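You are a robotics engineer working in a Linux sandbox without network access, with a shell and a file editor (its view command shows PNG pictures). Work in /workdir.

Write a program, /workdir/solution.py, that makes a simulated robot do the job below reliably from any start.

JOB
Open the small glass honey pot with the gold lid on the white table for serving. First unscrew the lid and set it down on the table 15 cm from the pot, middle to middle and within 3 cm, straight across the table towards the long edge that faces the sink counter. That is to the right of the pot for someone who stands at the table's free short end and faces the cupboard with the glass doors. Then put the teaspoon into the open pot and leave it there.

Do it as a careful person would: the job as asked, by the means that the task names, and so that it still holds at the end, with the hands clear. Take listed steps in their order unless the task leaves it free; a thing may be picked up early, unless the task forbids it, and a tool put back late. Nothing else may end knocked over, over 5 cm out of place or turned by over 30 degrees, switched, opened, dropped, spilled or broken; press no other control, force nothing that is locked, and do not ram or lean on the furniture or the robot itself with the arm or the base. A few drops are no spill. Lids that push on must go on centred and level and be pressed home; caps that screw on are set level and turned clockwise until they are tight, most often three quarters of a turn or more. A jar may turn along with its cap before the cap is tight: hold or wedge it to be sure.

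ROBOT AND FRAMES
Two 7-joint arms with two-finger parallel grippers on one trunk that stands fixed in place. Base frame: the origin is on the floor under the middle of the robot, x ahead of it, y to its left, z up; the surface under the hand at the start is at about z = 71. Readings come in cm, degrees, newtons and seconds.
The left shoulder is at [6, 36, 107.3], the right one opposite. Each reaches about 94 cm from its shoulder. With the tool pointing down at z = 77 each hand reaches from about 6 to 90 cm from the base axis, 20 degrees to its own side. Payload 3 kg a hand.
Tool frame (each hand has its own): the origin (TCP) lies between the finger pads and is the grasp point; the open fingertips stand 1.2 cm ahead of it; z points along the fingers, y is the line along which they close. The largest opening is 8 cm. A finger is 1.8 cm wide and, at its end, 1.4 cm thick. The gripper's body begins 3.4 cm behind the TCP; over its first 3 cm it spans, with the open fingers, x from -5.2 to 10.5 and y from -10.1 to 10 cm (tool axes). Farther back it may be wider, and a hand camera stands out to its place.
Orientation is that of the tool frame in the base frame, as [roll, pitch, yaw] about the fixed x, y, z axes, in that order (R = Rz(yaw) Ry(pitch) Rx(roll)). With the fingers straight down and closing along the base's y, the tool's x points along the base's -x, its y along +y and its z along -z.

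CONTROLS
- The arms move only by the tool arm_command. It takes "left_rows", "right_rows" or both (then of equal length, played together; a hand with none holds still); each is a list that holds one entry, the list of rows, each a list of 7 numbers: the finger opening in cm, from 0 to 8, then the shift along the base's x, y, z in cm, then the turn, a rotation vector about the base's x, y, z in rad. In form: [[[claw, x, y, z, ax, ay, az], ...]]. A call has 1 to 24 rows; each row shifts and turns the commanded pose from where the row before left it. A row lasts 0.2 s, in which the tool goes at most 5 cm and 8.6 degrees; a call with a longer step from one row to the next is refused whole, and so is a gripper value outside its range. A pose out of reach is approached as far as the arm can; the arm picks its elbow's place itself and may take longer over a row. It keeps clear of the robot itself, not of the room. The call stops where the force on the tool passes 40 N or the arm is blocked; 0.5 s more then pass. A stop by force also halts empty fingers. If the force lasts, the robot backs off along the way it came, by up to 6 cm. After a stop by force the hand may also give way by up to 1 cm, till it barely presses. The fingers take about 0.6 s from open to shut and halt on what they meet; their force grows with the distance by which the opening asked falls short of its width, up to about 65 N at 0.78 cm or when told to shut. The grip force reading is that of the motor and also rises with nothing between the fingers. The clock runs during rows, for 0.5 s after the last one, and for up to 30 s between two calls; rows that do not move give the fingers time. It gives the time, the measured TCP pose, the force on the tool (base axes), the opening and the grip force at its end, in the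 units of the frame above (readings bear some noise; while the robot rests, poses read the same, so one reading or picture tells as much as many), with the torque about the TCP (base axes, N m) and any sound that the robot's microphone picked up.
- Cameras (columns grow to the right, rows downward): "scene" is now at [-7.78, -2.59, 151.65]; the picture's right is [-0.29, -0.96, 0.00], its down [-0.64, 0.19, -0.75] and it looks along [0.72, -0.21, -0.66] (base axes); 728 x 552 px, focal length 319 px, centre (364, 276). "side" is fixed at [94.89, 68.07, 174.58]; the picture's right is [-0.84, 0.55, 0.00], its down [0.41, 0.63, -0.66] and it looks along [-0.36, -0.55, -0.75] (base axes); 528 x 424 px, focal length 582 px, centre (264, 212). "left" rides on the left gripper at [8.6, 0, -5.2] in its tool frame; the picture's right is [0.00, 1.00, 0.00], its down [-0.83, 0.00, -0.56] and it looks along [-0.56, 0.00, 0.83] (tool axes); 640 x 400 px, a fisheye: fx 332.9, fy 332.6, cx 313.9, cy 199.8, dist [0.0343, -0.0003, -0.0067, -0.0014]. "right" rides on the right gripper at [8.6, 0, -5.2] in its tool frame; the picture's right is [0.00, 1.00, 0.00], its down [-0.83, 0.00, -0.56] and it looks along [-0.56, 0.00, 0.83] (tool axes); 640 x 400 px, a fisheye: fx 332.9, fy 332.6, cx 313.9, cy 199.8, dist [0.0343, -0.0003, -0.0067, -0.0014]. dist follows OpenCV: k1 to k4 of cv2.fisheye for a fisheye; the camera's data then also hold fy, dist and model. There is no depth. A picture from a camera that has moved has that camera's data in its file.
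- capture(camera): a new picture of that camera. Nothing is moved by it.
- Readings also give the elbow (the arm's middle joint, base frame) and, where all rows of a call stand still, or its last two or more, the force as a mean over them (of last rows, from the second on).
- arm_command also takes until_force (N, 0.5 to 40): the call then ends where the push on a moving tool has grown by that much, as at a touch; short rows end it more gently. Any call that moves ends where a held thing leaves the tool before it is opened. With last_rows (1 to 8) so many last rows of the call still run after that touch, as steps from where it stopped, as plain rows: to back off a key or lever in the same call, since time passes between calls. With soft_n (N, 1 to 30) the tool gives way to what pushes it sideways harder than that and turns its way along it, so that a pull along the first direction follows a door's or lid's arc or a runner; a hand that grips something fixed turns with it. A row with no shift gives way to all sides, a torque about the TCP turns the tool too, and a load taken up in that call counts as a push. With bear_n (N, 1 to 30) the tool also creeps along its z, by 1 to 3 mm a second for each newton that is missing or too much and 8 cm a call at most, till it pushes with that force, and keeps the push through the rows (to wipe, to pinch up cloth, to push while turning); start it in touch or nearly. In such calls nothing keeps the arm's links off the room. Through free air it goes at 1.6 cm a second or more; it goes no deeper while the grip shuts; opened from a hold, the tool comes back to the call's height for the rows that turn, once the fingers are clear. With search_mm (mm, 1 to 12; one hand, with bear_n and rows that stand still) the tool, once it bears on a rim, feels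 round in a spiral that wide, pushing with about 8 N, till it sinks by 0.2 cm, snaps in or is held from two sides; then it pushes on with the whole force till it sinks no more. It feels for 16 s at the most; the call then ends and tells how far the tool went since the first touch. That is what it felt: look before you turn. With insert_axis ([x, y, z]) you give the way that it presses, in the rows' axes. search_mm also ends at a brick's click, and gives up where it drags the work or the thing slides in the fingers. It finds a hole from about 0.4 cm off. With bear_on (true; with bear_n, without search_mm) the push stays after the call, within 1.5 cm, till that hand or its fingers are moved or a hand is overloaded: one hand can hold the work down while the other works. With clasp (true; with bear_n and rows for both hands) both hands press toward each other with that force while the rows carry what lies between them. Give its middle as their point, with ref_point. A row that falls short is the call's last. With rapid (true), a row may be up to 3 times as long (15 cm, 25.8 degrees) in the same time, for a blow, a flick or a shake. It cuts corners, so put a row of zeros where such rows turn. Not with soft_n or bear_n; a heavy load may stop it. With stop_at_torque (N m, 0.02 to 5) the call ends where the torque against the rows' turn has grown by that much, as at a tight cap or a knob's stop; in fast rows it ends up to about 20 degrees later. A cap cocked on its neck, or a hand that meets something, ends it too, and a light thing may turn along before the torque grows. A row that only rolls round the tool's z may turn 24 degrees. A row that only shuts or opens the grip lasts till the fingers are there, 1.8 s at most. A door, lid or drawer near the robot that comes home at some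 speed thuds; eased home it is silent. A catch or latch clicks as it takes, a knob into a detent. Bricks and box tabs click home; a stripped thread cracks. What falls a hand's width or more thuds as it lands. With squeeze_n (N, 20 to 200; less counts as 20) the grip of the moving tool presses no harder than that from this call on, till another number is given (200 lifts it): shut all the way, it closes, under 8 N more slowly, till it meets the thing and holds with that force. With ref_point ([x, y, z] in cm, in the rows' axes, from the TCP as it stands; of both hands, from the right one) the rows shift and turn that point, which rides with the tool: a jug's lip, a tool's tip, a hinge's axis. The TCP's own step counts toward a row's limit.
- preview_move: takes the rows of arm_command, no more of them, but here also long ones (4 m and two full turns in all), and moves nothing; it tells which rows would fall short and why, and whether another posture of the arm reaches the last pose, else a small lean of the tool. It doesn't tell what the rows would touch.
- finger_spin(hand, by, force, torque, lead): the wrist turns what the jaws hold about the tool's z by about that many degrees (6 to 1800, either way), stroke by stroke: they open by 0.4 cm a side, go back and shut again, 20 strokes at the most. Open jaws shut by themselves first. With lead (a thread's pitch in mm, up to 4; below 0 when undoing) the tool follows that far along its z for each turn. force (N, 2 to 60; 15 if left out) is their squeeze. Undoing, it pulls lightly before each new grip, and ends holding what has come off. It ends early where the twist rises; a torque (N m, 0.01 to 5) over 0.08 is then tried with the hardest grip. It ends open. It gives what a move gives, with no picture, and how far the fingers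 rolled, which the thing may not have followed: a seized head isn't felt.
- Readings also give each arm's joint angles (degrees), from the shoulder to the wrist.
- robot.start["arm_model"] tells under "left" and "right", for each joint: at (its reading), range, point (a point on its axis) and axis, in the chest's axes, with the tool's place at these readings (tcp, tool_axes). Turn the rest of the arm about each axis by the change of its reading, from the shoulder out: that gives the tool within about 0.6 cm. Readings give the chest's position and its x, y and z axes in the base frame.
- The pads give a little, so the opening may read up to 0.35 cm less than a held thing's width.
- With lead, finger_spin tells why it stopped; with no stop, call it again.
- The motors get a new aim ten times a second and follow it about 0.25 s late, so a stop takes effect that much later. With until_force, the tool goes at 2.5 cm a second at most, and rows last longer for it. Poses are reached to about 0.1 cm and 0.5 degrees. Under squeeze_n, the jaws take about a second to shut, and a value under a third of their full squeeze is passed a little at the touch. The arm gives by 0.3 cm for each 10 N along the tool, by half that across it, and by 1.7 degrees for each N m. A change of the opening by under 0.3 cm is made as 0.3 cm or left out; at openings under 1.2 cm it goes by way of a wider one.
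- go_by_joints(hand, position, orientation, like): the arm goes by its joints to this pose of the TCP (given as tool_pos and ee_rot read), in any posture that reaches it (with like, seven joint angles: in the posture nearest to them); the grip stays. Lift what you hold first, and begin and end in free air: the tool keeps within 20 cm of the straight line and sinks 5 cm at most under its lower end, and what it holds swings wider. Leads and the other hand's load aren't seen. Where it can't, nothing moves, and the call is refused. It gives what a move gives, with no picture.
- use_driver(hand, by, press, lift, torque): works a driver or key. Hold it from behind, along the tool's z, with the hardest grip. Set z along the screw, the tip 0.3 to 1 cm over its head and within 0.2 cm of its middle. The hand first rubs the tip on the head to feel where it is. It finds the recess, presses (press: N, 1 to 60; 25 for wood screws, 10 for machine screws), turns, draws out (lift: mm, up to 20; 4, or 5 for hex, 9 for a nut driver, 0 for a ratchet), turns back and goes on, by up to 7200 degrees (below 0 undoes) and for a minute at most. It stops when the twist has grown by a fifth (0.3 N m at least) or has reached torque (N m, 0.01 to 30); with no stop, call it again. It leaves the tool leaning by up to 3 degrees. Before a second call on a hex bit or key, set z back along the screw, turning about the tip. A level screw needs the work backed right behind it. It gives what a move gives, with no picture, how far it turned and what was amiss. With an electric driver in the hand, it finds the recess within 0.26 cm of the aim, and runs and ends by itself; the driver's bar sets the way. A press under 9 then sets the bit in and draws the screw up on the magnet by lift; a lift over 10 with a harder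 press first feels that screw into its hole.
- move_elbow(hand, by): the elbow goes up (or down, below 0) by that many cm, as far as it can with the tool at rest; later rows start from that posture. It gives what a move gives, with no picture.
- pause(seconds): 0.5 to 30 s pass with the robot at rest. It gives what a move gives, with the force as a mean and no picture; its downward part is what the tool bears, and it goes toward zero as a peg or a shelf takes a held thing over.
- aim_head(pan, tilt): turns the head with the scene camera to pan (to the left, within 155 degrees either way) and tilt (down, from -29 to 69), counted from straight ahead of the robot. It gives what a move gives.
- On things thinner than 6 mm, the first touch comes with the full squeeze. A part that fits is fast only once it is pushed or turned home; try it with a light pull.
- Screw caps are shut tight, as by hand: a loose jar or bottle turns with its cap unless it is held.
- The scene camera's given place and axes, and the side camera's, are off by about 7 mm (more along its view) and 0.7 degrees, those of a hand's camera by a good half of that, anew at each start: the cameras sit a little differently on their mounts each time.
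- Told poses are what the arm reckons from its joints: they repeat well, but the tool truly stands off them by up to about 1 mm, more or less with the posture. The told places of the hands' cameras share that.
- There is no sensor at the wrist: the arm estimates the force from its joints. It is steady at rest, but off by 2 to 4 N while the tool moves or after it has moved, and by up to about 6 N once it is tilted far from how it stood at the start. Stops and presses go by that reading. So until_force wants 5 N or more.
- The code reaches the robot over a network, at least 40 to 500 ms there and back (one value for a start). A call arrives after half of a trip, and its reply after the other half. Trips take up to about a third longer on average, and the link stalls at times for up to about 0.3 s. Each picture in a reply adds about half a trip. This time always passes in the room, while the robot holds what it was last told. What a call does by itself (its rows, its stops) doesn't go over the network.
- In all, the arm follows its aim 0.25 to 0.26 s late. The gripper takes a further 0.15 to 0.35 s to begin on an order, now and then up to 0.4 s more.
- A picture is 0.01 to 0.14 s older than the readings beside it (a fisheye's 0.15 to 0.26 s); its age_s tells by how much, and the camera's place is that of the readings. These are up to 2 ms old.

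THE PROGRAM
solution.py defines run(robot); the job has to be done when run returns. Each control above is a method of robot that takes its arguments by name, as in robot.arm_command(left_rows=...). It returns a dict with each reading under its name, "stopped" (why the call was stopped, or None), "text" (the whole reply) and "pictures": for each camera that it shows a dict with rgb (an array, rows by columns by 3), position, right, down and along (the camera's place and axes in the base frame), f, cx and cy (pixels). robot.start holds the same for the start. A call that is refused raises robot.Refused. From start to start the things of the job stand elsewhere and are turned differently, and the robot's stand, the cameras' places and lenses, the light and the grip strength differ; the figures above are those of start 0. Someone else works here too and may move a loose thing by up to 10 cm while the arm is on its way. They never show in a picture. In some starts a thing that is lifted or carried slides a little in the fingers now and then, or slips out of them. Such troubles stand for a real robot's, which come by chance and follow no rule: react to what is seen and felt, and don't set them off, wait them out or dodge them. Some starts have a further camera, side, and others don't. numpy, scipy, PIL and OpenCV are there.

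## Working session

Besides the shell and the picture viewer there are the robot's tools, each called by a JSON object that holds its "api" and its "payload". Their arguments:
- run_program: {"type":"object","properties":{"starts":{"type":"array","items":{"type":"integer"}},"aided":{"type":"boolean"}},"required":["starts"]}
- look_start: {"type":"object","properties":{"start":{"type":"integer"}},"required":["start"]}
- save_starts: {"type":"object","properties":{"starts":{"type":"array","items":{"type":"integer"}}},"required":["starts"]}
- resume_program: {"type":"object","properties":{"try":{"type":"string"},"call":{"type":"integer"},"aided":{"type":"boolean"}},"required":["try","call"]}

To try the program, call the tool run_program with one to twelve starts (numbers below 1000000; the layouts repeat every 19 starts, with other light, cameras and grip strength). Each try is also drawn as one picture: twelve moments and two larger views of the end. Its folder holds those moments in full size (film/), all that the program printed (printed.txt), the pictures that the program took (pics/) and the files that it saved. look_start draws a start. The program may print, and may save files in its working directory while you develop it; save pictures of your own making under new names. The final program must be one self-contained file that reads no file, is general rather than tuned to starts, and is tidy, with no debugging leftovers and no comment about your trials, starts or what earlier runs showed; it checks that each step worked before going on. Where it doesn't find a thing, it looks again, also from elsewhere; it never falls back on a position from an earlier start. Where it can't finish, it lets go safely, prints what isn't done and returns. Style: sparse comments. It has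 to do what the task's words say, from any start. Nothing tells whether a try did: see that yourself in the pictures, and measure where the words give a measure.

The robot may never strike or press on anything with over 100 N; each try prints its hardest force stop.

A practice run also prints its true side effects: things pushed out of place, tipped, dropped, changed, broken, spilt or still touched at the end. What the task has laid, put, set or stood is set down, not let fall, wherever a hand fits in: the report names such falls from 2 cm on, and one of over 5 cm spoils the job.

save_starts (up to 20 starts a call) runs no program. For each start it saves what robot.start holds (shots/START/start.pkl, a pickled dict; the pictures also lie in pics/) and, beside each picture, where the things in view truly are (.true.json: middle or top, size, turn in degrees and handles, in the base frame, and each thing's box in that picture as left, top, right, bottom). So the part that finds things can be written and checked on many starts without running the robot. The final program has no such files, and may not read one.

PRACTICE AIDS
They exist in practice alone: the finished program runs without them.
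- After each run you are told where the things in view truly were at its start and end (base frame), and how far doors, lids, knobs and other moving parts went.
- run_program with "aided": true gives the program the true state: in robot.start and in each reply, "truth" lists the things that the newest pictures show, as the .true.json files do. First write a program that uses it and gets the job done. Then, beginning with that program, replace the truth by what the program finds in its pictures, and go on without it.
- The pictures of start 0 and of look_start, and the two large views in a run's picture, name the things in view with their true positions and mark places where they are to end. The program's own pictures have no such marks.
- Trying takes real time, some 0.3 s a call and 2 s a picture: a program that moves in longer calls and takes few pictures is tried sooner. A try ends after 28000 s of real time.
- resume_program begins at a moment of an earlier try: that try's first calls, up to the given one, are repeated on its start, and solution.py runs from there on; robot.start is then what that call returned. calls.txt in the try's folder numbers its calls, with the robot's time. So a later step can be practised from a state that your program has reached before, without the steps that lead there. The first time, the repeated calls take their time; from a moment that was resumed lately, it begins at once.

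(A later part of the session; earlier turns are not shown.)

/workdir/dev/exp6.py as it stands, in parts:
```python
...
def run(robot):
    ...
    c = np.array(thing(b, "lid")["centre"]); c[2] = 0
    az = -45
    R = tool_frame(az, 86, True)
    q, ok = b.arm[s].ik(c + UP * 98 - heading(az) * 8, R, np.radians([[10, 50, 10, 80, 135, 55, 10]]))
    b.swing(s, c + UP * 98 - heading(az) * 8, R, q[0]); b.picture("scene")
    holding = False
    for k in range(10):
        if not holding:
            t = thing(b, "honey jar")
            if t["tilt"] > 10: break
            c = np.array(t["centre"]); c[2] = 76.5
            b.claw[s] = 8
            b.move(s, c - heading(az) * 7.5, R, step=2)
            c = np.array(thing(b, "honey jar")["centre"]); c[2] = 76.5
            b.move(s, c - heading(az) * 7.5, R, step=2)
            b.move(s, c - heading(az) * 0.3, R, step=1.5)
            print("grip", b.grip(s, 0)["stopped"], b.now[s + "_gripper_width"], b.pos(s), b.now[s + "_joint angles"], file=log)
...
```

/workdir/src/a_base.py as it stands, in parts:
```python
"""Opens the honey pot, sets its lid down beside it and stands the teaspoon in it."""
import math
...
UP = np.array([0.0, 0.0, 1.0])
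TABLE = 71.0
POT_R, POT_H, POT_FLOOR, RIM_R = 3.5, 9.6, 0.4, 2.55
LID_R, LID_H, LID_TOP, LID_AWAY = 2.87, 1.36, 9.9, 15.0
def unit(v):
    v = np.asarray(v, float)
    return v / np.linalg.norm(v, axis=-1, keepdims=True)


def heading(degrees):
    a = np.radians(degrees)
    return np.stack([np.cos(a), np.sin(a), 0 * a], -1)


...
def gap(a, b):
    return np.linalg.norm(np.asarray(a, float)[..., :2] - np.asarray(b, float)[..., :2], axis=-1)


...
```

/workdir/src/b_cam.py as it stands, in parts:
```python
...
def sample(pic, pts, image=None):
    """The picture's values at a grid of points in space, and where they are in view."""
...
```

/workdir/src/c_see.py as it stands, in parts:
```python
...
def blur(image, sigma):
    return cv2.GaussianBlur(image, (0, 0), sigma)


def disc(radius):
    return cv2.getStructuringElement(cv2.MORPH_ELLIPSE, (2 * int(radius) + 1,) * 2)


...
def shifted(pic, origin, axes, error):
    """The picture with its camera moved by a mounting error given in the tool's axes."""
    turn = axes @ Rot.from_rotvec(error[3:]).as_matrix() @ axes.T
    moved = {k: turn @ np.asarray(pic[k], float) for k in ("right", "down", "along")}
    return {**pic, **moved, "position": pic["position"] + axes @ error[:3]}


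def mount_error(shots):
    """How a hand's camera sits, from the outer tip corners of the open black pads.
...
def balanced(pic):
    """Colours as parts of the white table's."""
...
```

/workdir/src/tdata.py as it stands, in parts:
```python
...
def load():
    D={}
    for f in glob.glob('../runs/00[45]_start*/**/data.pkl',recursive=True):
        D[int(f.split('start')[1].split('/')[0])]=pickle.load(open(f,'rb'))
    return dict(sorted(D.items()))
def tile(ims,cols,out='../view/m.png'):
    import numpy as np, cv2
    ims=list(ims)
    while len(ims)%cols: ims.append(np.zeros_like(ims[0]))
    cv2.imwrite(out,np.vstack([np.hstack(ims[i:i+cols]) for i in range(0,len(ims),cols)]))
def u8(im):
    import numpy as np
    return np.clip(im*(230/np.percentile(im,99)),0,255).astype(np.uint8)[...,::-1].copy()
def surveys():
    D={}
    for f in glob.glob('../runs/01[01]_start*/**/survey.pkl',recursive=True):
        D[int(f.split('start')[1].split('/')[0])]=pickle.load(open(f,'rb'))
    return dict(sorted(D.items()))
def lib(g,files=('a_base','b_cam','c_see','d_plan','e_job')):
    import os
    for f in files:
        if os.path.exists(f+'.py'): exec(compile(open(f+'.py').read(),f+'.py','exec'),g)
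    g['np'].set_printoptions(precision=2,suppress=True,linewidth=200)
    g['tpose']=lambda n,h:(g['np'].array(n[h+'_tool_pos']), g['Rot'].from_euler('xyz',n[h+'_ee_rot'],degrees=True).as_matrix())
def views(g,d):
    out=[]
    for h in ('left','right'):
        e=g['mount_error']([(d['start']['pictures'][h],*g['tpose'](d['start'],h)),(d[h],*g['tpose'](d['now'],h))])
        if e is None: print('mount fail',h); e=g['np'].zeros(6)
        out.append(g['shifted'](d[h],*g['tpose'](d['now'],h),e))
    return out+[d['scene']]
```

View /workdir/view/m.png

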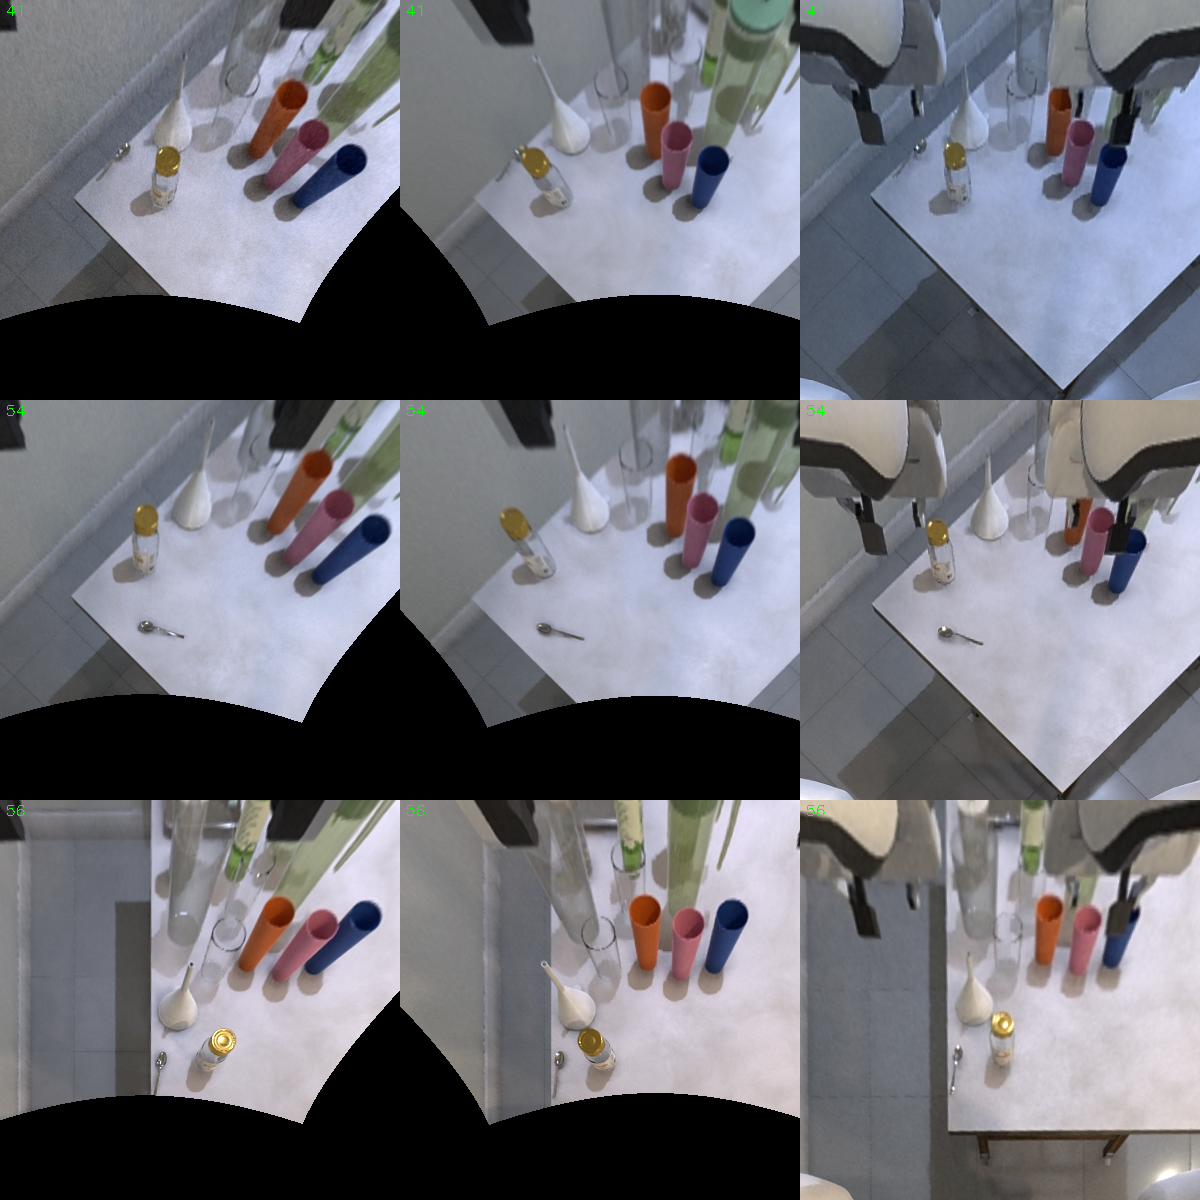

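```bash
cd /workdir/src && cat > c2_table.py <<'EOF'


class Grid:
    """Square cells on a level plane, rows along x and columns along y."""

    def __init__(self, low, high, cell):
        self.low, self.cell = np.asarray(low, float)[:2], cell
        x, y = (np.arange(a, b, cell) for a, b in zip(self.low, high))
        self.xy = np.stack(np.meshgrid(x, y, indexing="ij"), -1)

    def at(self, z):
        return np.concatenate([self.xy, np.full_like(self.xy[..., :1], z)], -1)

    def read(self, image, pts):
        i = ((np.asarray(pts)[..., :2] - self.low) / self.cell).astype(np.float32)
        return cv2.remap(image.astype(np.float32), i[..., 1], i[..., 0], cv2.INTER_LINEAR)


def top_view(pic, grid, z=TABLE):
    """Log colours on the grid, 0 for the bare table, and the cells that are in view."""
    view, seen = sample(pic, grid.at(z), balanced(pic))
    return np.log(view + 0.1) - math.log(1.1), seen


class Table:
    """The free short end and the two long edges, fitted to the steps in brightness around a point on it."""

    def __init__(self, pics, point):
        grid = Grid(point - 130, point + 130, 0.5)
        steps = np.zeros(grid.xy.shape, np.float32)
        for pic in pics:
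            view, seen = top_view(pic, grid)
            light = blur(view.mean(2), 1.5)
            slope = np.stack(np.gradient(light), -1)
            valid = cv2.erode(seen.astype(np.uint8), disc(5)) * (cv2.dilate(light, disc(5)) > -0.4)
            steps += slope * (valid / np.sqrt((slope ** 2).sum(-1) + 0.03 ** 2))[..., None]
        steps = blur(steps, 1.5)
        a, r = np.meshgrid(np.arange(-80, 70), np.arange(-95, 96), indexing="ij")

        def fit(angle):
            along, right = heading(angle)[:2], heading(angle - 90)[:2]
            turned = grid.read(steps, point[:2] + a[..., None] * along + r[..., None] * right)
            end, side = np.cumsum(turned @ along, 1)[:80], np.cumsum(turned @ right, 0)
            side = (side[70:150] - side[:80]) / 70
            best = (0.0,)
            for width in range(60, 96):
                i = np.arange(95 - width, 96)
                edges = (end[:, i + width] - end[:, i]) / width, side[:, i], -side[:, i + width]
                score = np.prod(np.maximum(edges, 0), 0) ** (1 / 3)
                j, k = np.unravel_index(score.argmax(), score.shape)
                best = max(best, (score[j, k], angle, a[j, 0], r[0, i[k]], width))
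            return best

        coarse = max(fit(angle) for angle in range(-180, 180, 2))
        self.score, self.angle, end, left, self.width = max(fit(coarse[1] + d) for d in np.arange(-2, 2.1, 0.5))
        self.along, self.right = heading(self.angle), heading(self.angle - 90)
        self.corner = np.append(point[:2], 0) + end * self.along + left * self.right

    def margin(self, pts):
        """How far points lie inside the table's edges."""
        d = np.asarray(pts)[..., :2] - self.corner[:2]
        across = d @ self.right[:2]
        return np.minimum(d @ self.along[:2], np.minimum(across, self.width - across))


def clutter_heights(pics, table, grid, pot):
    """Heights of whatever stands on the table: the cameras agree on the bare top and on
    shadows, and disagree where something hides it from them."""
    on = table.margin(grid.xy) > 2
    views = []
    for pic in pics:
        view, seen = top_view(pic, grid)
        view = blur(view, 0.5 / grid.cell)
        bare = (seen & on & (view.min(2) > -0.45)).astype(np.float32)[..., None]
        for sigma, limit in ((14, 0.2), (10, 0.1), (6, 0.06)):
            level = blur(view * bare, sigma / grid.cell) / (blur(bare, sigma / grid.cell)[..., None] + 1e-4)
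            bare = (seen & on & (np.abs(view - level).max(2) < limit)).astype(np.float32)[..., None]
        eye = pic["position"]
        behind = np.any([gap(eye + (grid.at(TABLE) - eye) * (eye[2] - z) / (eye[2] - TABLE), pot) < POT_R + 1.5
                         for z in TABLE + np.arange(0, LID_TOP + 1)], 0)
        views.append(((view - level) * ~behind[..., None], seen))
    hidden = []
    for i, (view, seen) in enumerate(views):
        others = views[:i] + views[i + 1:]
        differ = np.all([np.abs(view - other).max(2) > 0.05 + 9 * ~there for other, there in others], 0)
        odd = (differ & (np.abs(view).max(2) > 0.04) | (np.ptp(view, axis=2) > 0.25)) & on & seen
        odd = cv2.morphologyEx(odd.astype(np.uint8), cv2.MORPH_CLOSE, disc(2 / grid.cell))
        hidden.append(np.where(on & seen, odd, 1))
    solid, height = on.copy(), np.zeros(on.shape)
    for z in range(1, 26):
        for pic, mask in zip(pics, hidden):
            eye = pic["position"]
            solid &= grid.read(1 - mask, eye + (grid.at(TABLE + z) - eye) * (eye[2] - TABLE) / (eye[2] - TABLE - z)) < 0.5
        height += solid
    return height, hidden
EOF
sed -i "s/'c_see',/'c_see','c2_table','c3_spoon',/" tdata.py
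cat > t2.py <<'EOF'
from tdata import *
import sys,time
lib(globals())
D=surveys()
ims=[]
for s,d in D.items():
    if sys.argv[1:] and str(s) not in sys.argv[1:]: continue
    pics=views(globals(),d); pot=np.array(d['truth']['honey jar']['centre'])
    t0=time.time(); T=Table(pics,pot); t1=time.time()
    grid=Grid([20,-70],[140,60],.5)
    H,hid=clutter_heights(pics,T,grid,pot)
    print(s,round(T.score,2),T.angle,T.width,T.corner,round(t1-t0,1),round(time.time()-t1,1))
    im=u8(sample(pics[2],grid.at(71))[0])
    im[np.abs(T.margin(grid.xy))<.4]=(0,255,0)
    hm=cv2.applyColorMap(np.clip(H*12,0,255).astype(np.uint8),cv2.COLORMAP_JET)
    im[H>0]=hm[H>0]
    im=im[::-1,::-1].copy(); cv2.putText(im,f'{s}',(5,15),0,.5,(0,255,0))
    ims.append(im)
    if sys.argv[1:]: ims.append((np.stack(hid,-1)*255).astype(np.uint8)[::-1,::-1])
tile(ims,6)
EOF
python3 t2.py
```

```text
38 1.58 -45.0 81 [77.17 42.04  0.  ] 0.9 0.3
39 1.58 -45.0 82 [85.26 35.05  0.  ] 0.9 0.3
40 1.57 -44.5 82 [77.88 35.33  0.  ] 0.9 0.3
41 1.48 -45.0 82 [81.2  38.67  0.  ] 0.9 0.3
42 1.6 -45.5 81 [77.35 35.09  0.  ] 0.9 0.3
44 1.53 -45.0 81 [84.31 41.53  0.  ] 0.9 0.3
45 1.61 -44.5 82 [77.61 34.55  0.  ] 0.9 0.3
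46 1.46 -44.5 82 [81.18 37.32  0.  ] 0.9 0.3
47 1.44 -45.0 82 [82.79 32.04  0.  ] 0.9 0.3
48 1.84 -44.5 82 [84.54 34.68  0.  ] 0.9 0.3
49 1.46 -45.5 82 [85.83 43.3   0.  ] 0.9 0.3
50 1.34 -45.0 81 [81.26 38.95  0.  ] 0.9 0.3
51 1.41 -45.0 81 [81.36 39.42  0.  ] 0.9 0.3
52 1.37 -44.5 81 [81.64 37.4   0.  ] 0.9 0.3
53 1.65 -45.0 81 [85.45 35.86  0.  ] 0.9 0.3
54 1.46 -45.0 82 [80.5  39.03  0.  ] 0.9 0.3
55 1.38 0.5 83 [35.83  9.45  0.  ] 0.9 0.3
56 1.5 0.0 82 [41.1 15.6  0. ] 0.9 0.4
63 1.71 -44.5 81 [84.1  41.73  0.  ] 0.9 0.3
```

View /workdir/view/m.png

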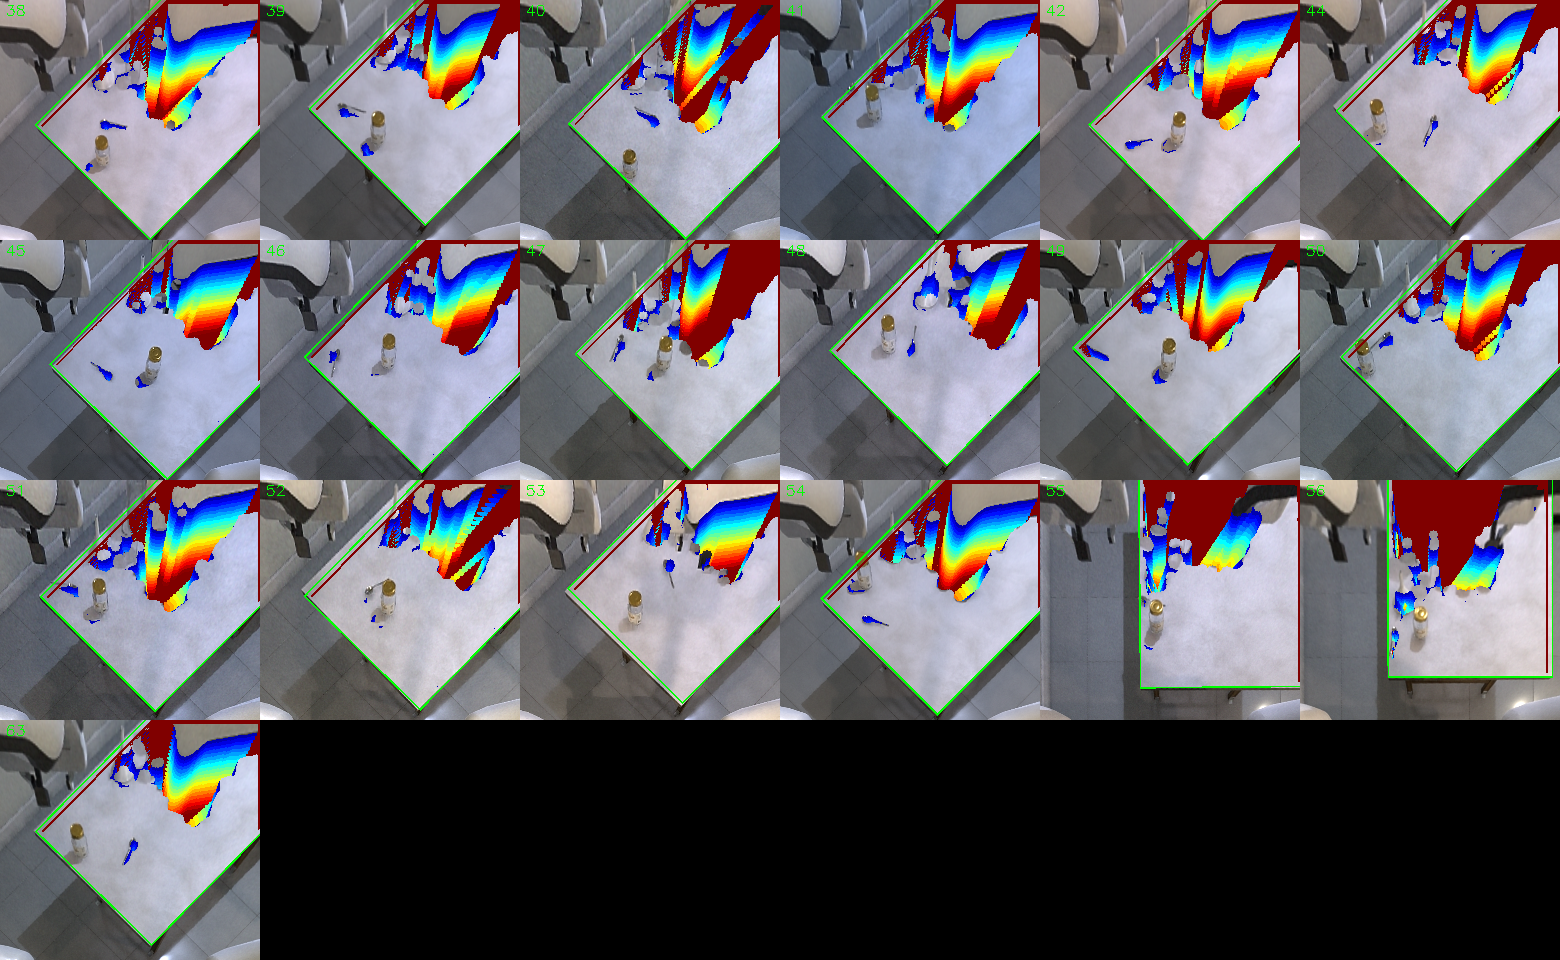

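```bash
cd /workdir/src && python3 - <<'EOF'
s=open('c2_table.py').read()
i=s.index('def clutter_heights')
s=s[:i]+'''def clutter(pics, table, grid, known):
    """Where other things stand: two cameras agree on the bare top and on shadows, and
    disagree where something hides it. known: upright cylinders (x, y, radius, top) to leave out."""
    on = table.margin(grid.xy) > 1.5
    views = []
    for pic in pics:
        view, seen = top_view(pic, grid)
        view = blur(view, 0.5 / grid.cell)
        bare = seen & on & (view.min(2) > -0.45)
        for sigma, limit in ((14, 0.2), (10, 0.1), (6, 0.06)):
            weight = bare.astype(np.float32)
            level = blur(view * weight[..., None], sigma / grid.cell) / (blur(weight, sigma / grid.cell)[..., None] + 1e-4)
            bare = seen & on & (np.abs(view - level).max(2) < limit)
        on = on & seen
        eye = pic["position"]
        for x, y, radius, top in known:
            for z in np.arange(top, TABLE - 1, -1):
                on &= gap(eye + (grid.at(TABLE) - eye) * (eye[2] - z) / (eye[2] - TABLE), (x, y)) > radius + 1.5
        views.append(view - level)
    differ = np.abs(views[0] - views[1]).max(2)
    odd = (on & (differ > max(0.05, 3.5 * np.median(differ[on])))).astype(np.uint8)
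    _, labels, stats, _ = cv2.connectedComponentsWithStats(cv2.morphologyEx(odd, cv2.MORPH_OPEN, disc(0.5 / grid.cell)))
    odd = (labels > 0) & (stats[labels, cv2.CC_STAT_AREA] * grid.cell ** 2 > 5)
    return cv2.morphologyEx(odd.astype(np.uint8), cv2.MORPH_CLOSE, disc(5 / grid.cell)) > 0
'''
open('c2_table.py','w').write(s)
EOF
cat > t2.py <<'EOF'
from tdata import *
import sys,time
lib(globals())
D=surveys()
ims=[]
for s,d in D.items():
    if sys.argv[1:] and str(s) not in sys.argv[1:]: continue
    pics=views(globals(),d); pot=np.array(d['truth']['honey jar']['centre']); sp=d['truth']['teaspoon']
    T=Table(pics,pot)
    grid=Grid([20,-70],[140,60],.5)
    known=[(*pot[:2],POT_R,81)]+[(*(sp['centre']+heading(sp['yaw'])*u)[:2],1.5,72.4) for u in (-6,-3,0,3,5.5)]
    H=clutter(pics[:2],T,grid,known)
    im=u8(sample(pics[0],grid.at(71))[0])
    im[np.abs(T.margin(grid.xy))<.4]=(0,255,0)
    im[H]=im[H]*.6+np.array([0,0,100])
    im=im[::-1,::-1].copy(); cv2.putText(im,f'{s}',(5,15),0,.5,(0,255,0))
    ims.append(im)
tile(ims,6)
EOF
python3 t2.py
```

```text
(no output)
```

View /workdir/view/m.png

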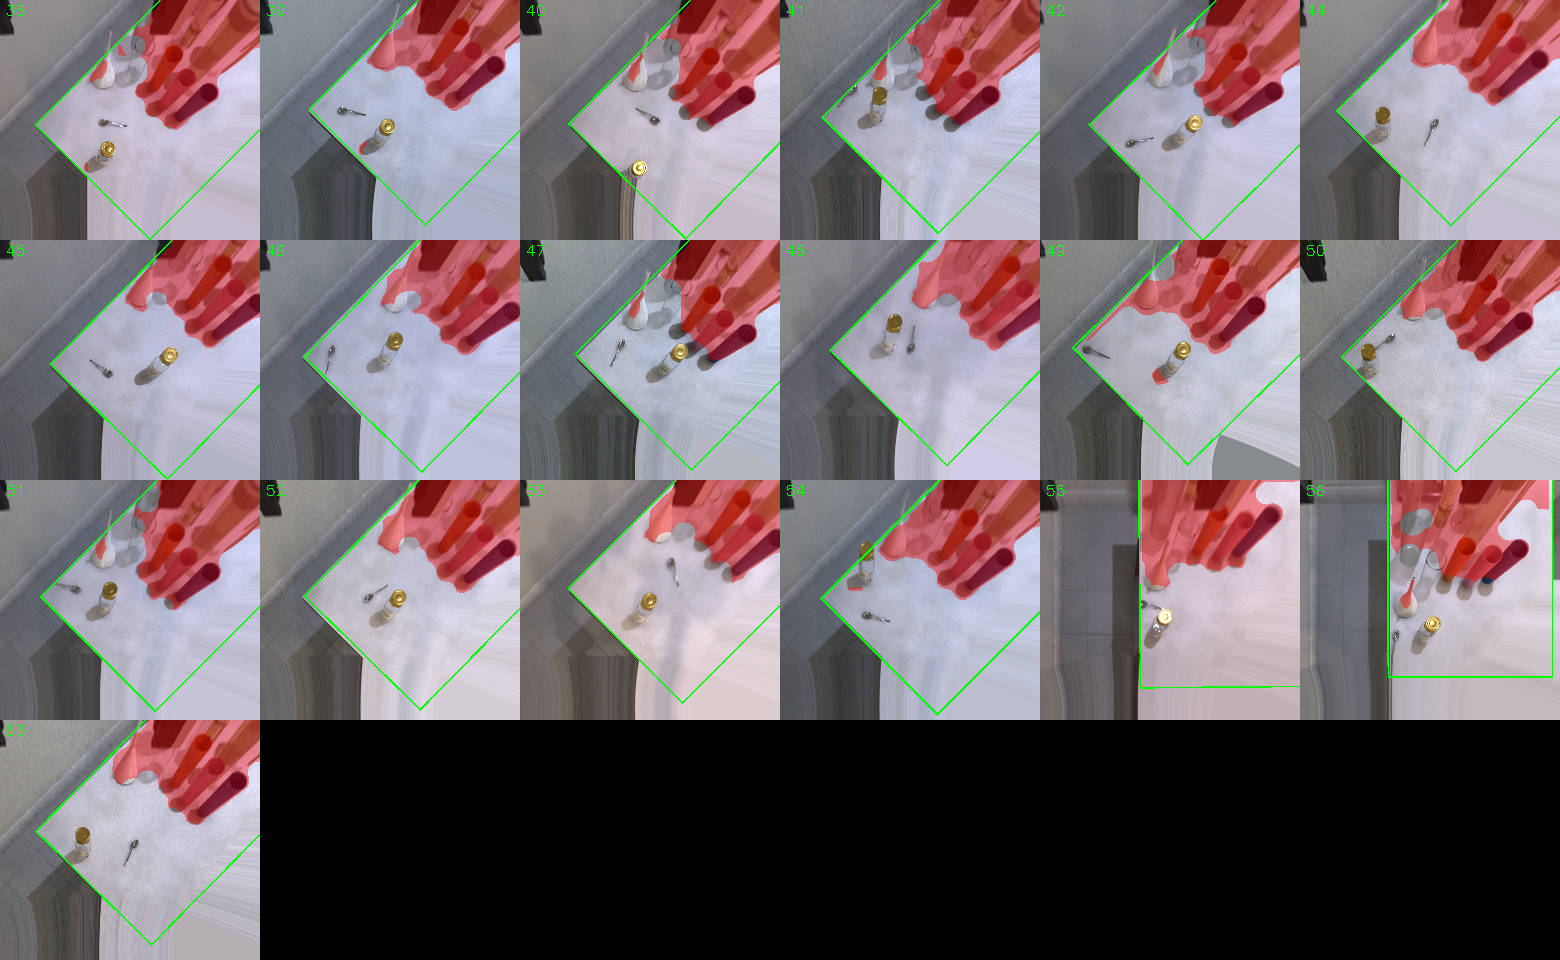

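```bash
cd /workdir/src && sed -i 's/^    differ = np.abs(views\[0\] - views\[1\]).max(2)/    differ = np.abs(views[0] - views[1]).max(2); clutter.dbg = views, on/' c2_table.py && cat > t2b.py <<'EOF'
from tdata import *
import sys,time
lib(globals())
D=surveys()
ims=[]
for s,d in D.items():
    if sys.argv[1:] and str(s) not in sys.argv[1:]: continue
    pics=views(globals(),d); pot=np.array(d['truth']['honey jar']['centre']); sp=d['truth']['teaspoon']
    T=Table(pics,pot)
    grid=Grid([45,-50],[130,40],.5)
    known=[(*pot[:2],POT_R,81)]+[(*(sp['centre']+heading(sp['yaw'])*u)[:2],1.5,72.4) for u in (-6,-3,0,3,5.5)]
    H=clutter(pics[:2],T,grid,known)
    v,on=clutter.dbg
    print(s,np.median(np.abs(v[0]-v[1]).max(2)[on]))
    for im in (v[0],v[1],(v[0]-v[1])*on[...,None]):
        ims.append(cv2.resize(np.clip(128+im*600,0,255).astype(np.uint8)[::-1,::-1,::-1],None,fx=1.4,fy=1.4))
tile(ims,6)
EOF
python3 t2b.py 38 41 42 47 51 56
```

```text
38 0.022709694
41 0.025433388
42 0.024455158
47 0.027348362
51 0.034389496
56 0.07283333
```

View /workdir/view/m.png

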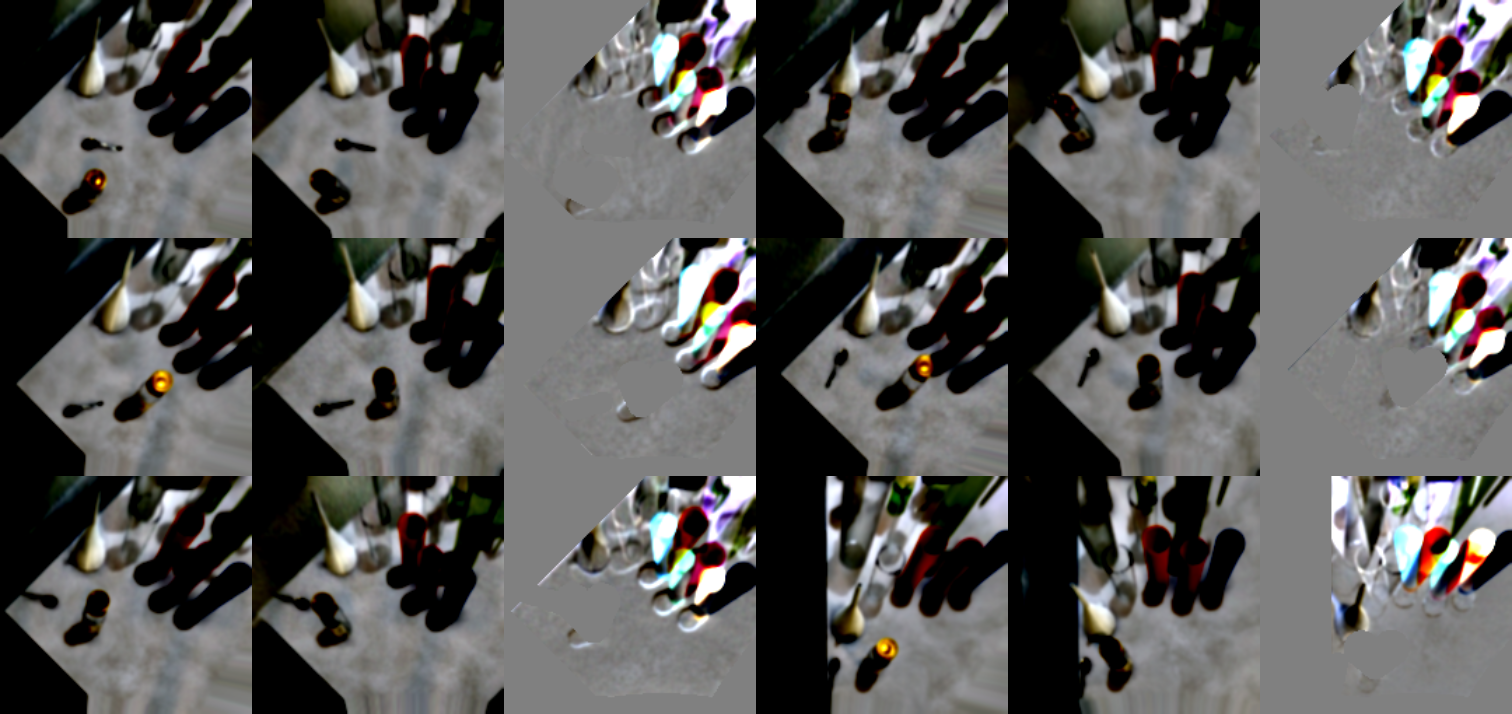

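```bash
cd /workdir/src && python3 - <<'EOF'
s=open('c2_table.py').read()
i=s.index('    differ = np.abs(views[0] - views[1]).max(2)')
s=s[:i]+'''    a, b = views
    differ = np.abs(a - b).max(2)
    shadow = (np.maximum(a, b).max(2) < -0.1) & (np.maximum(np.ptp(a, axis=2), np.ptp(b, axis=2)) < 0.15)
    odd = (differ > max(0.04, 4 * np.percentile(differ[on], 20))) | (np.minimum(a, b).max(2) > 0.07)
    odd = (odd & on & ~ndimage.binary_dilation(shadow, disc(1.5 / grid.cell))).astype(np.uint8)
    _, labels, stats, _ = cv2.connectedComponentsWithStats(cv2.morphologyEx(odd, cv2.MORPH_OPEN, disc(0.5 / grid.cell)))
    odd = (labels > 0) & (stats[labels, cv2.CC_STAT_AREA] * grid.cell ** 2 > 8)
    return cv2.morphologyEx(odd.astype(np.uint8), cv2.MORPH_CLOSE, disc(6 / grid.cell)) > 0
'''
s=s.replace("on = table.margin(grid.xy) > 1.5","on = table.margin(grid.xy) > 3")
open('c2_table.py','w').write(s)
EOF
python3 t2.py
```

```text
(no output)
```

View /workdir/view/m.png

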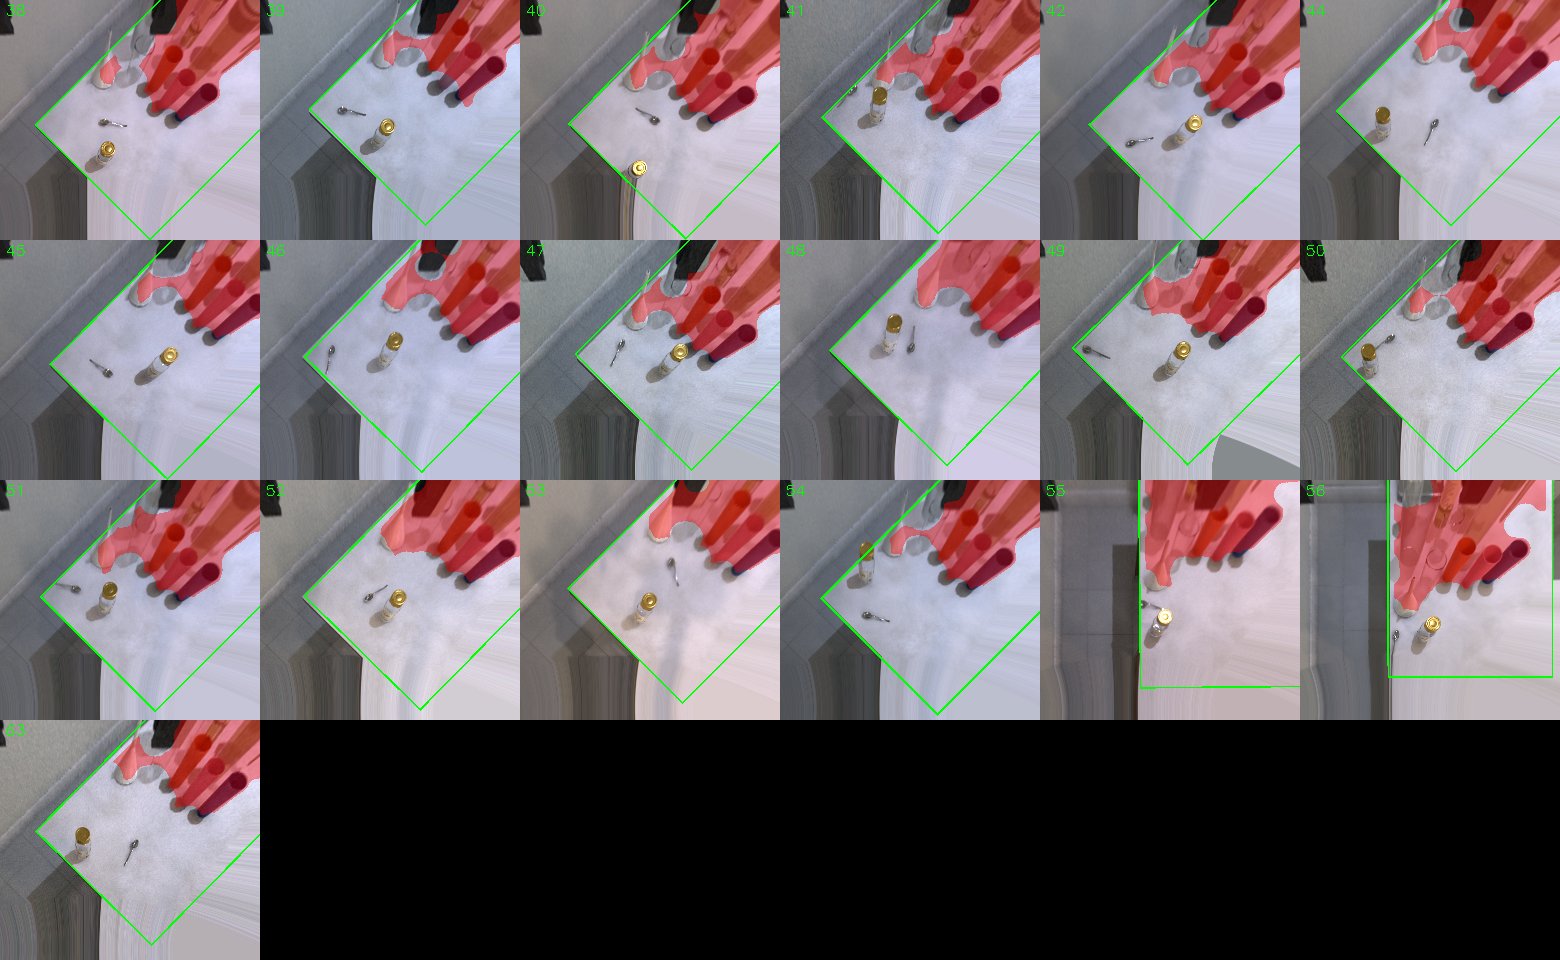

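```bash
cd /workdir/src && cat > t3.py <<'EOF'
from tdata import *
lib(globals())
D=load()
U=np.array([-7,-6.8,-6.4,-5.8,-4,-2,0,1.4,2.1,2.5,3,3.7,4.5,5.4,6.2,6.7,7])
W=np.array([0,.28,.43,.47,.38,.28,.2,.19,.25,.6,1.05,1.38,1.45,1.27,.88,.48,0])
Z=np.array([.12,.12,.13,.16,.32,.58,.92,1.2,1.25,1.15,1.05,.96,.87,.77,.68,.63,.6])
ims=[];acc=[]
for s,d in D.items():
    h,pic,p,R=d['sp']
    e=mount_error([(d['start']['pictures'][h],*tpose(d['start'],h)),(d['a'+h],*tpose(d['now_a'],h))])
    pc=shifted(pic,p,R,e); c=np.array(d['spoon']['centre']); c[2]=71; a=heading(d['spoon']['yaw']); n=np.cross(UP,a)
    u,v=np.meshgrid(np.arange(-9,9,.04),np.arange(2.6,-2.6,-.04))
    im,_=sample(pc,c+u[...,None]*a+v[...,None]*n+np.interp(u,U,Z)[...,None]*UP)
    im=u8(im)
    for sg in (1,-1):
        for uu,w in zip(U,W): cv2.circle(im,(int(round((uu+9)/.04)),int(round((2.6-sg*w)/.04))),1,(0,0,255),-1)
    dd=unit(c-pc['position'])
    cv2.putText(im,f'{s} {dd@a:.2f} {dd@n:.2f} {np.linalg.norm(c-pc["position"]):.0f}',(5,15),0,.5,(0,255,0))
    ims.append(im)
tile(ims,3)
EOF
python3 t3.py
```

```text
(no output)
```

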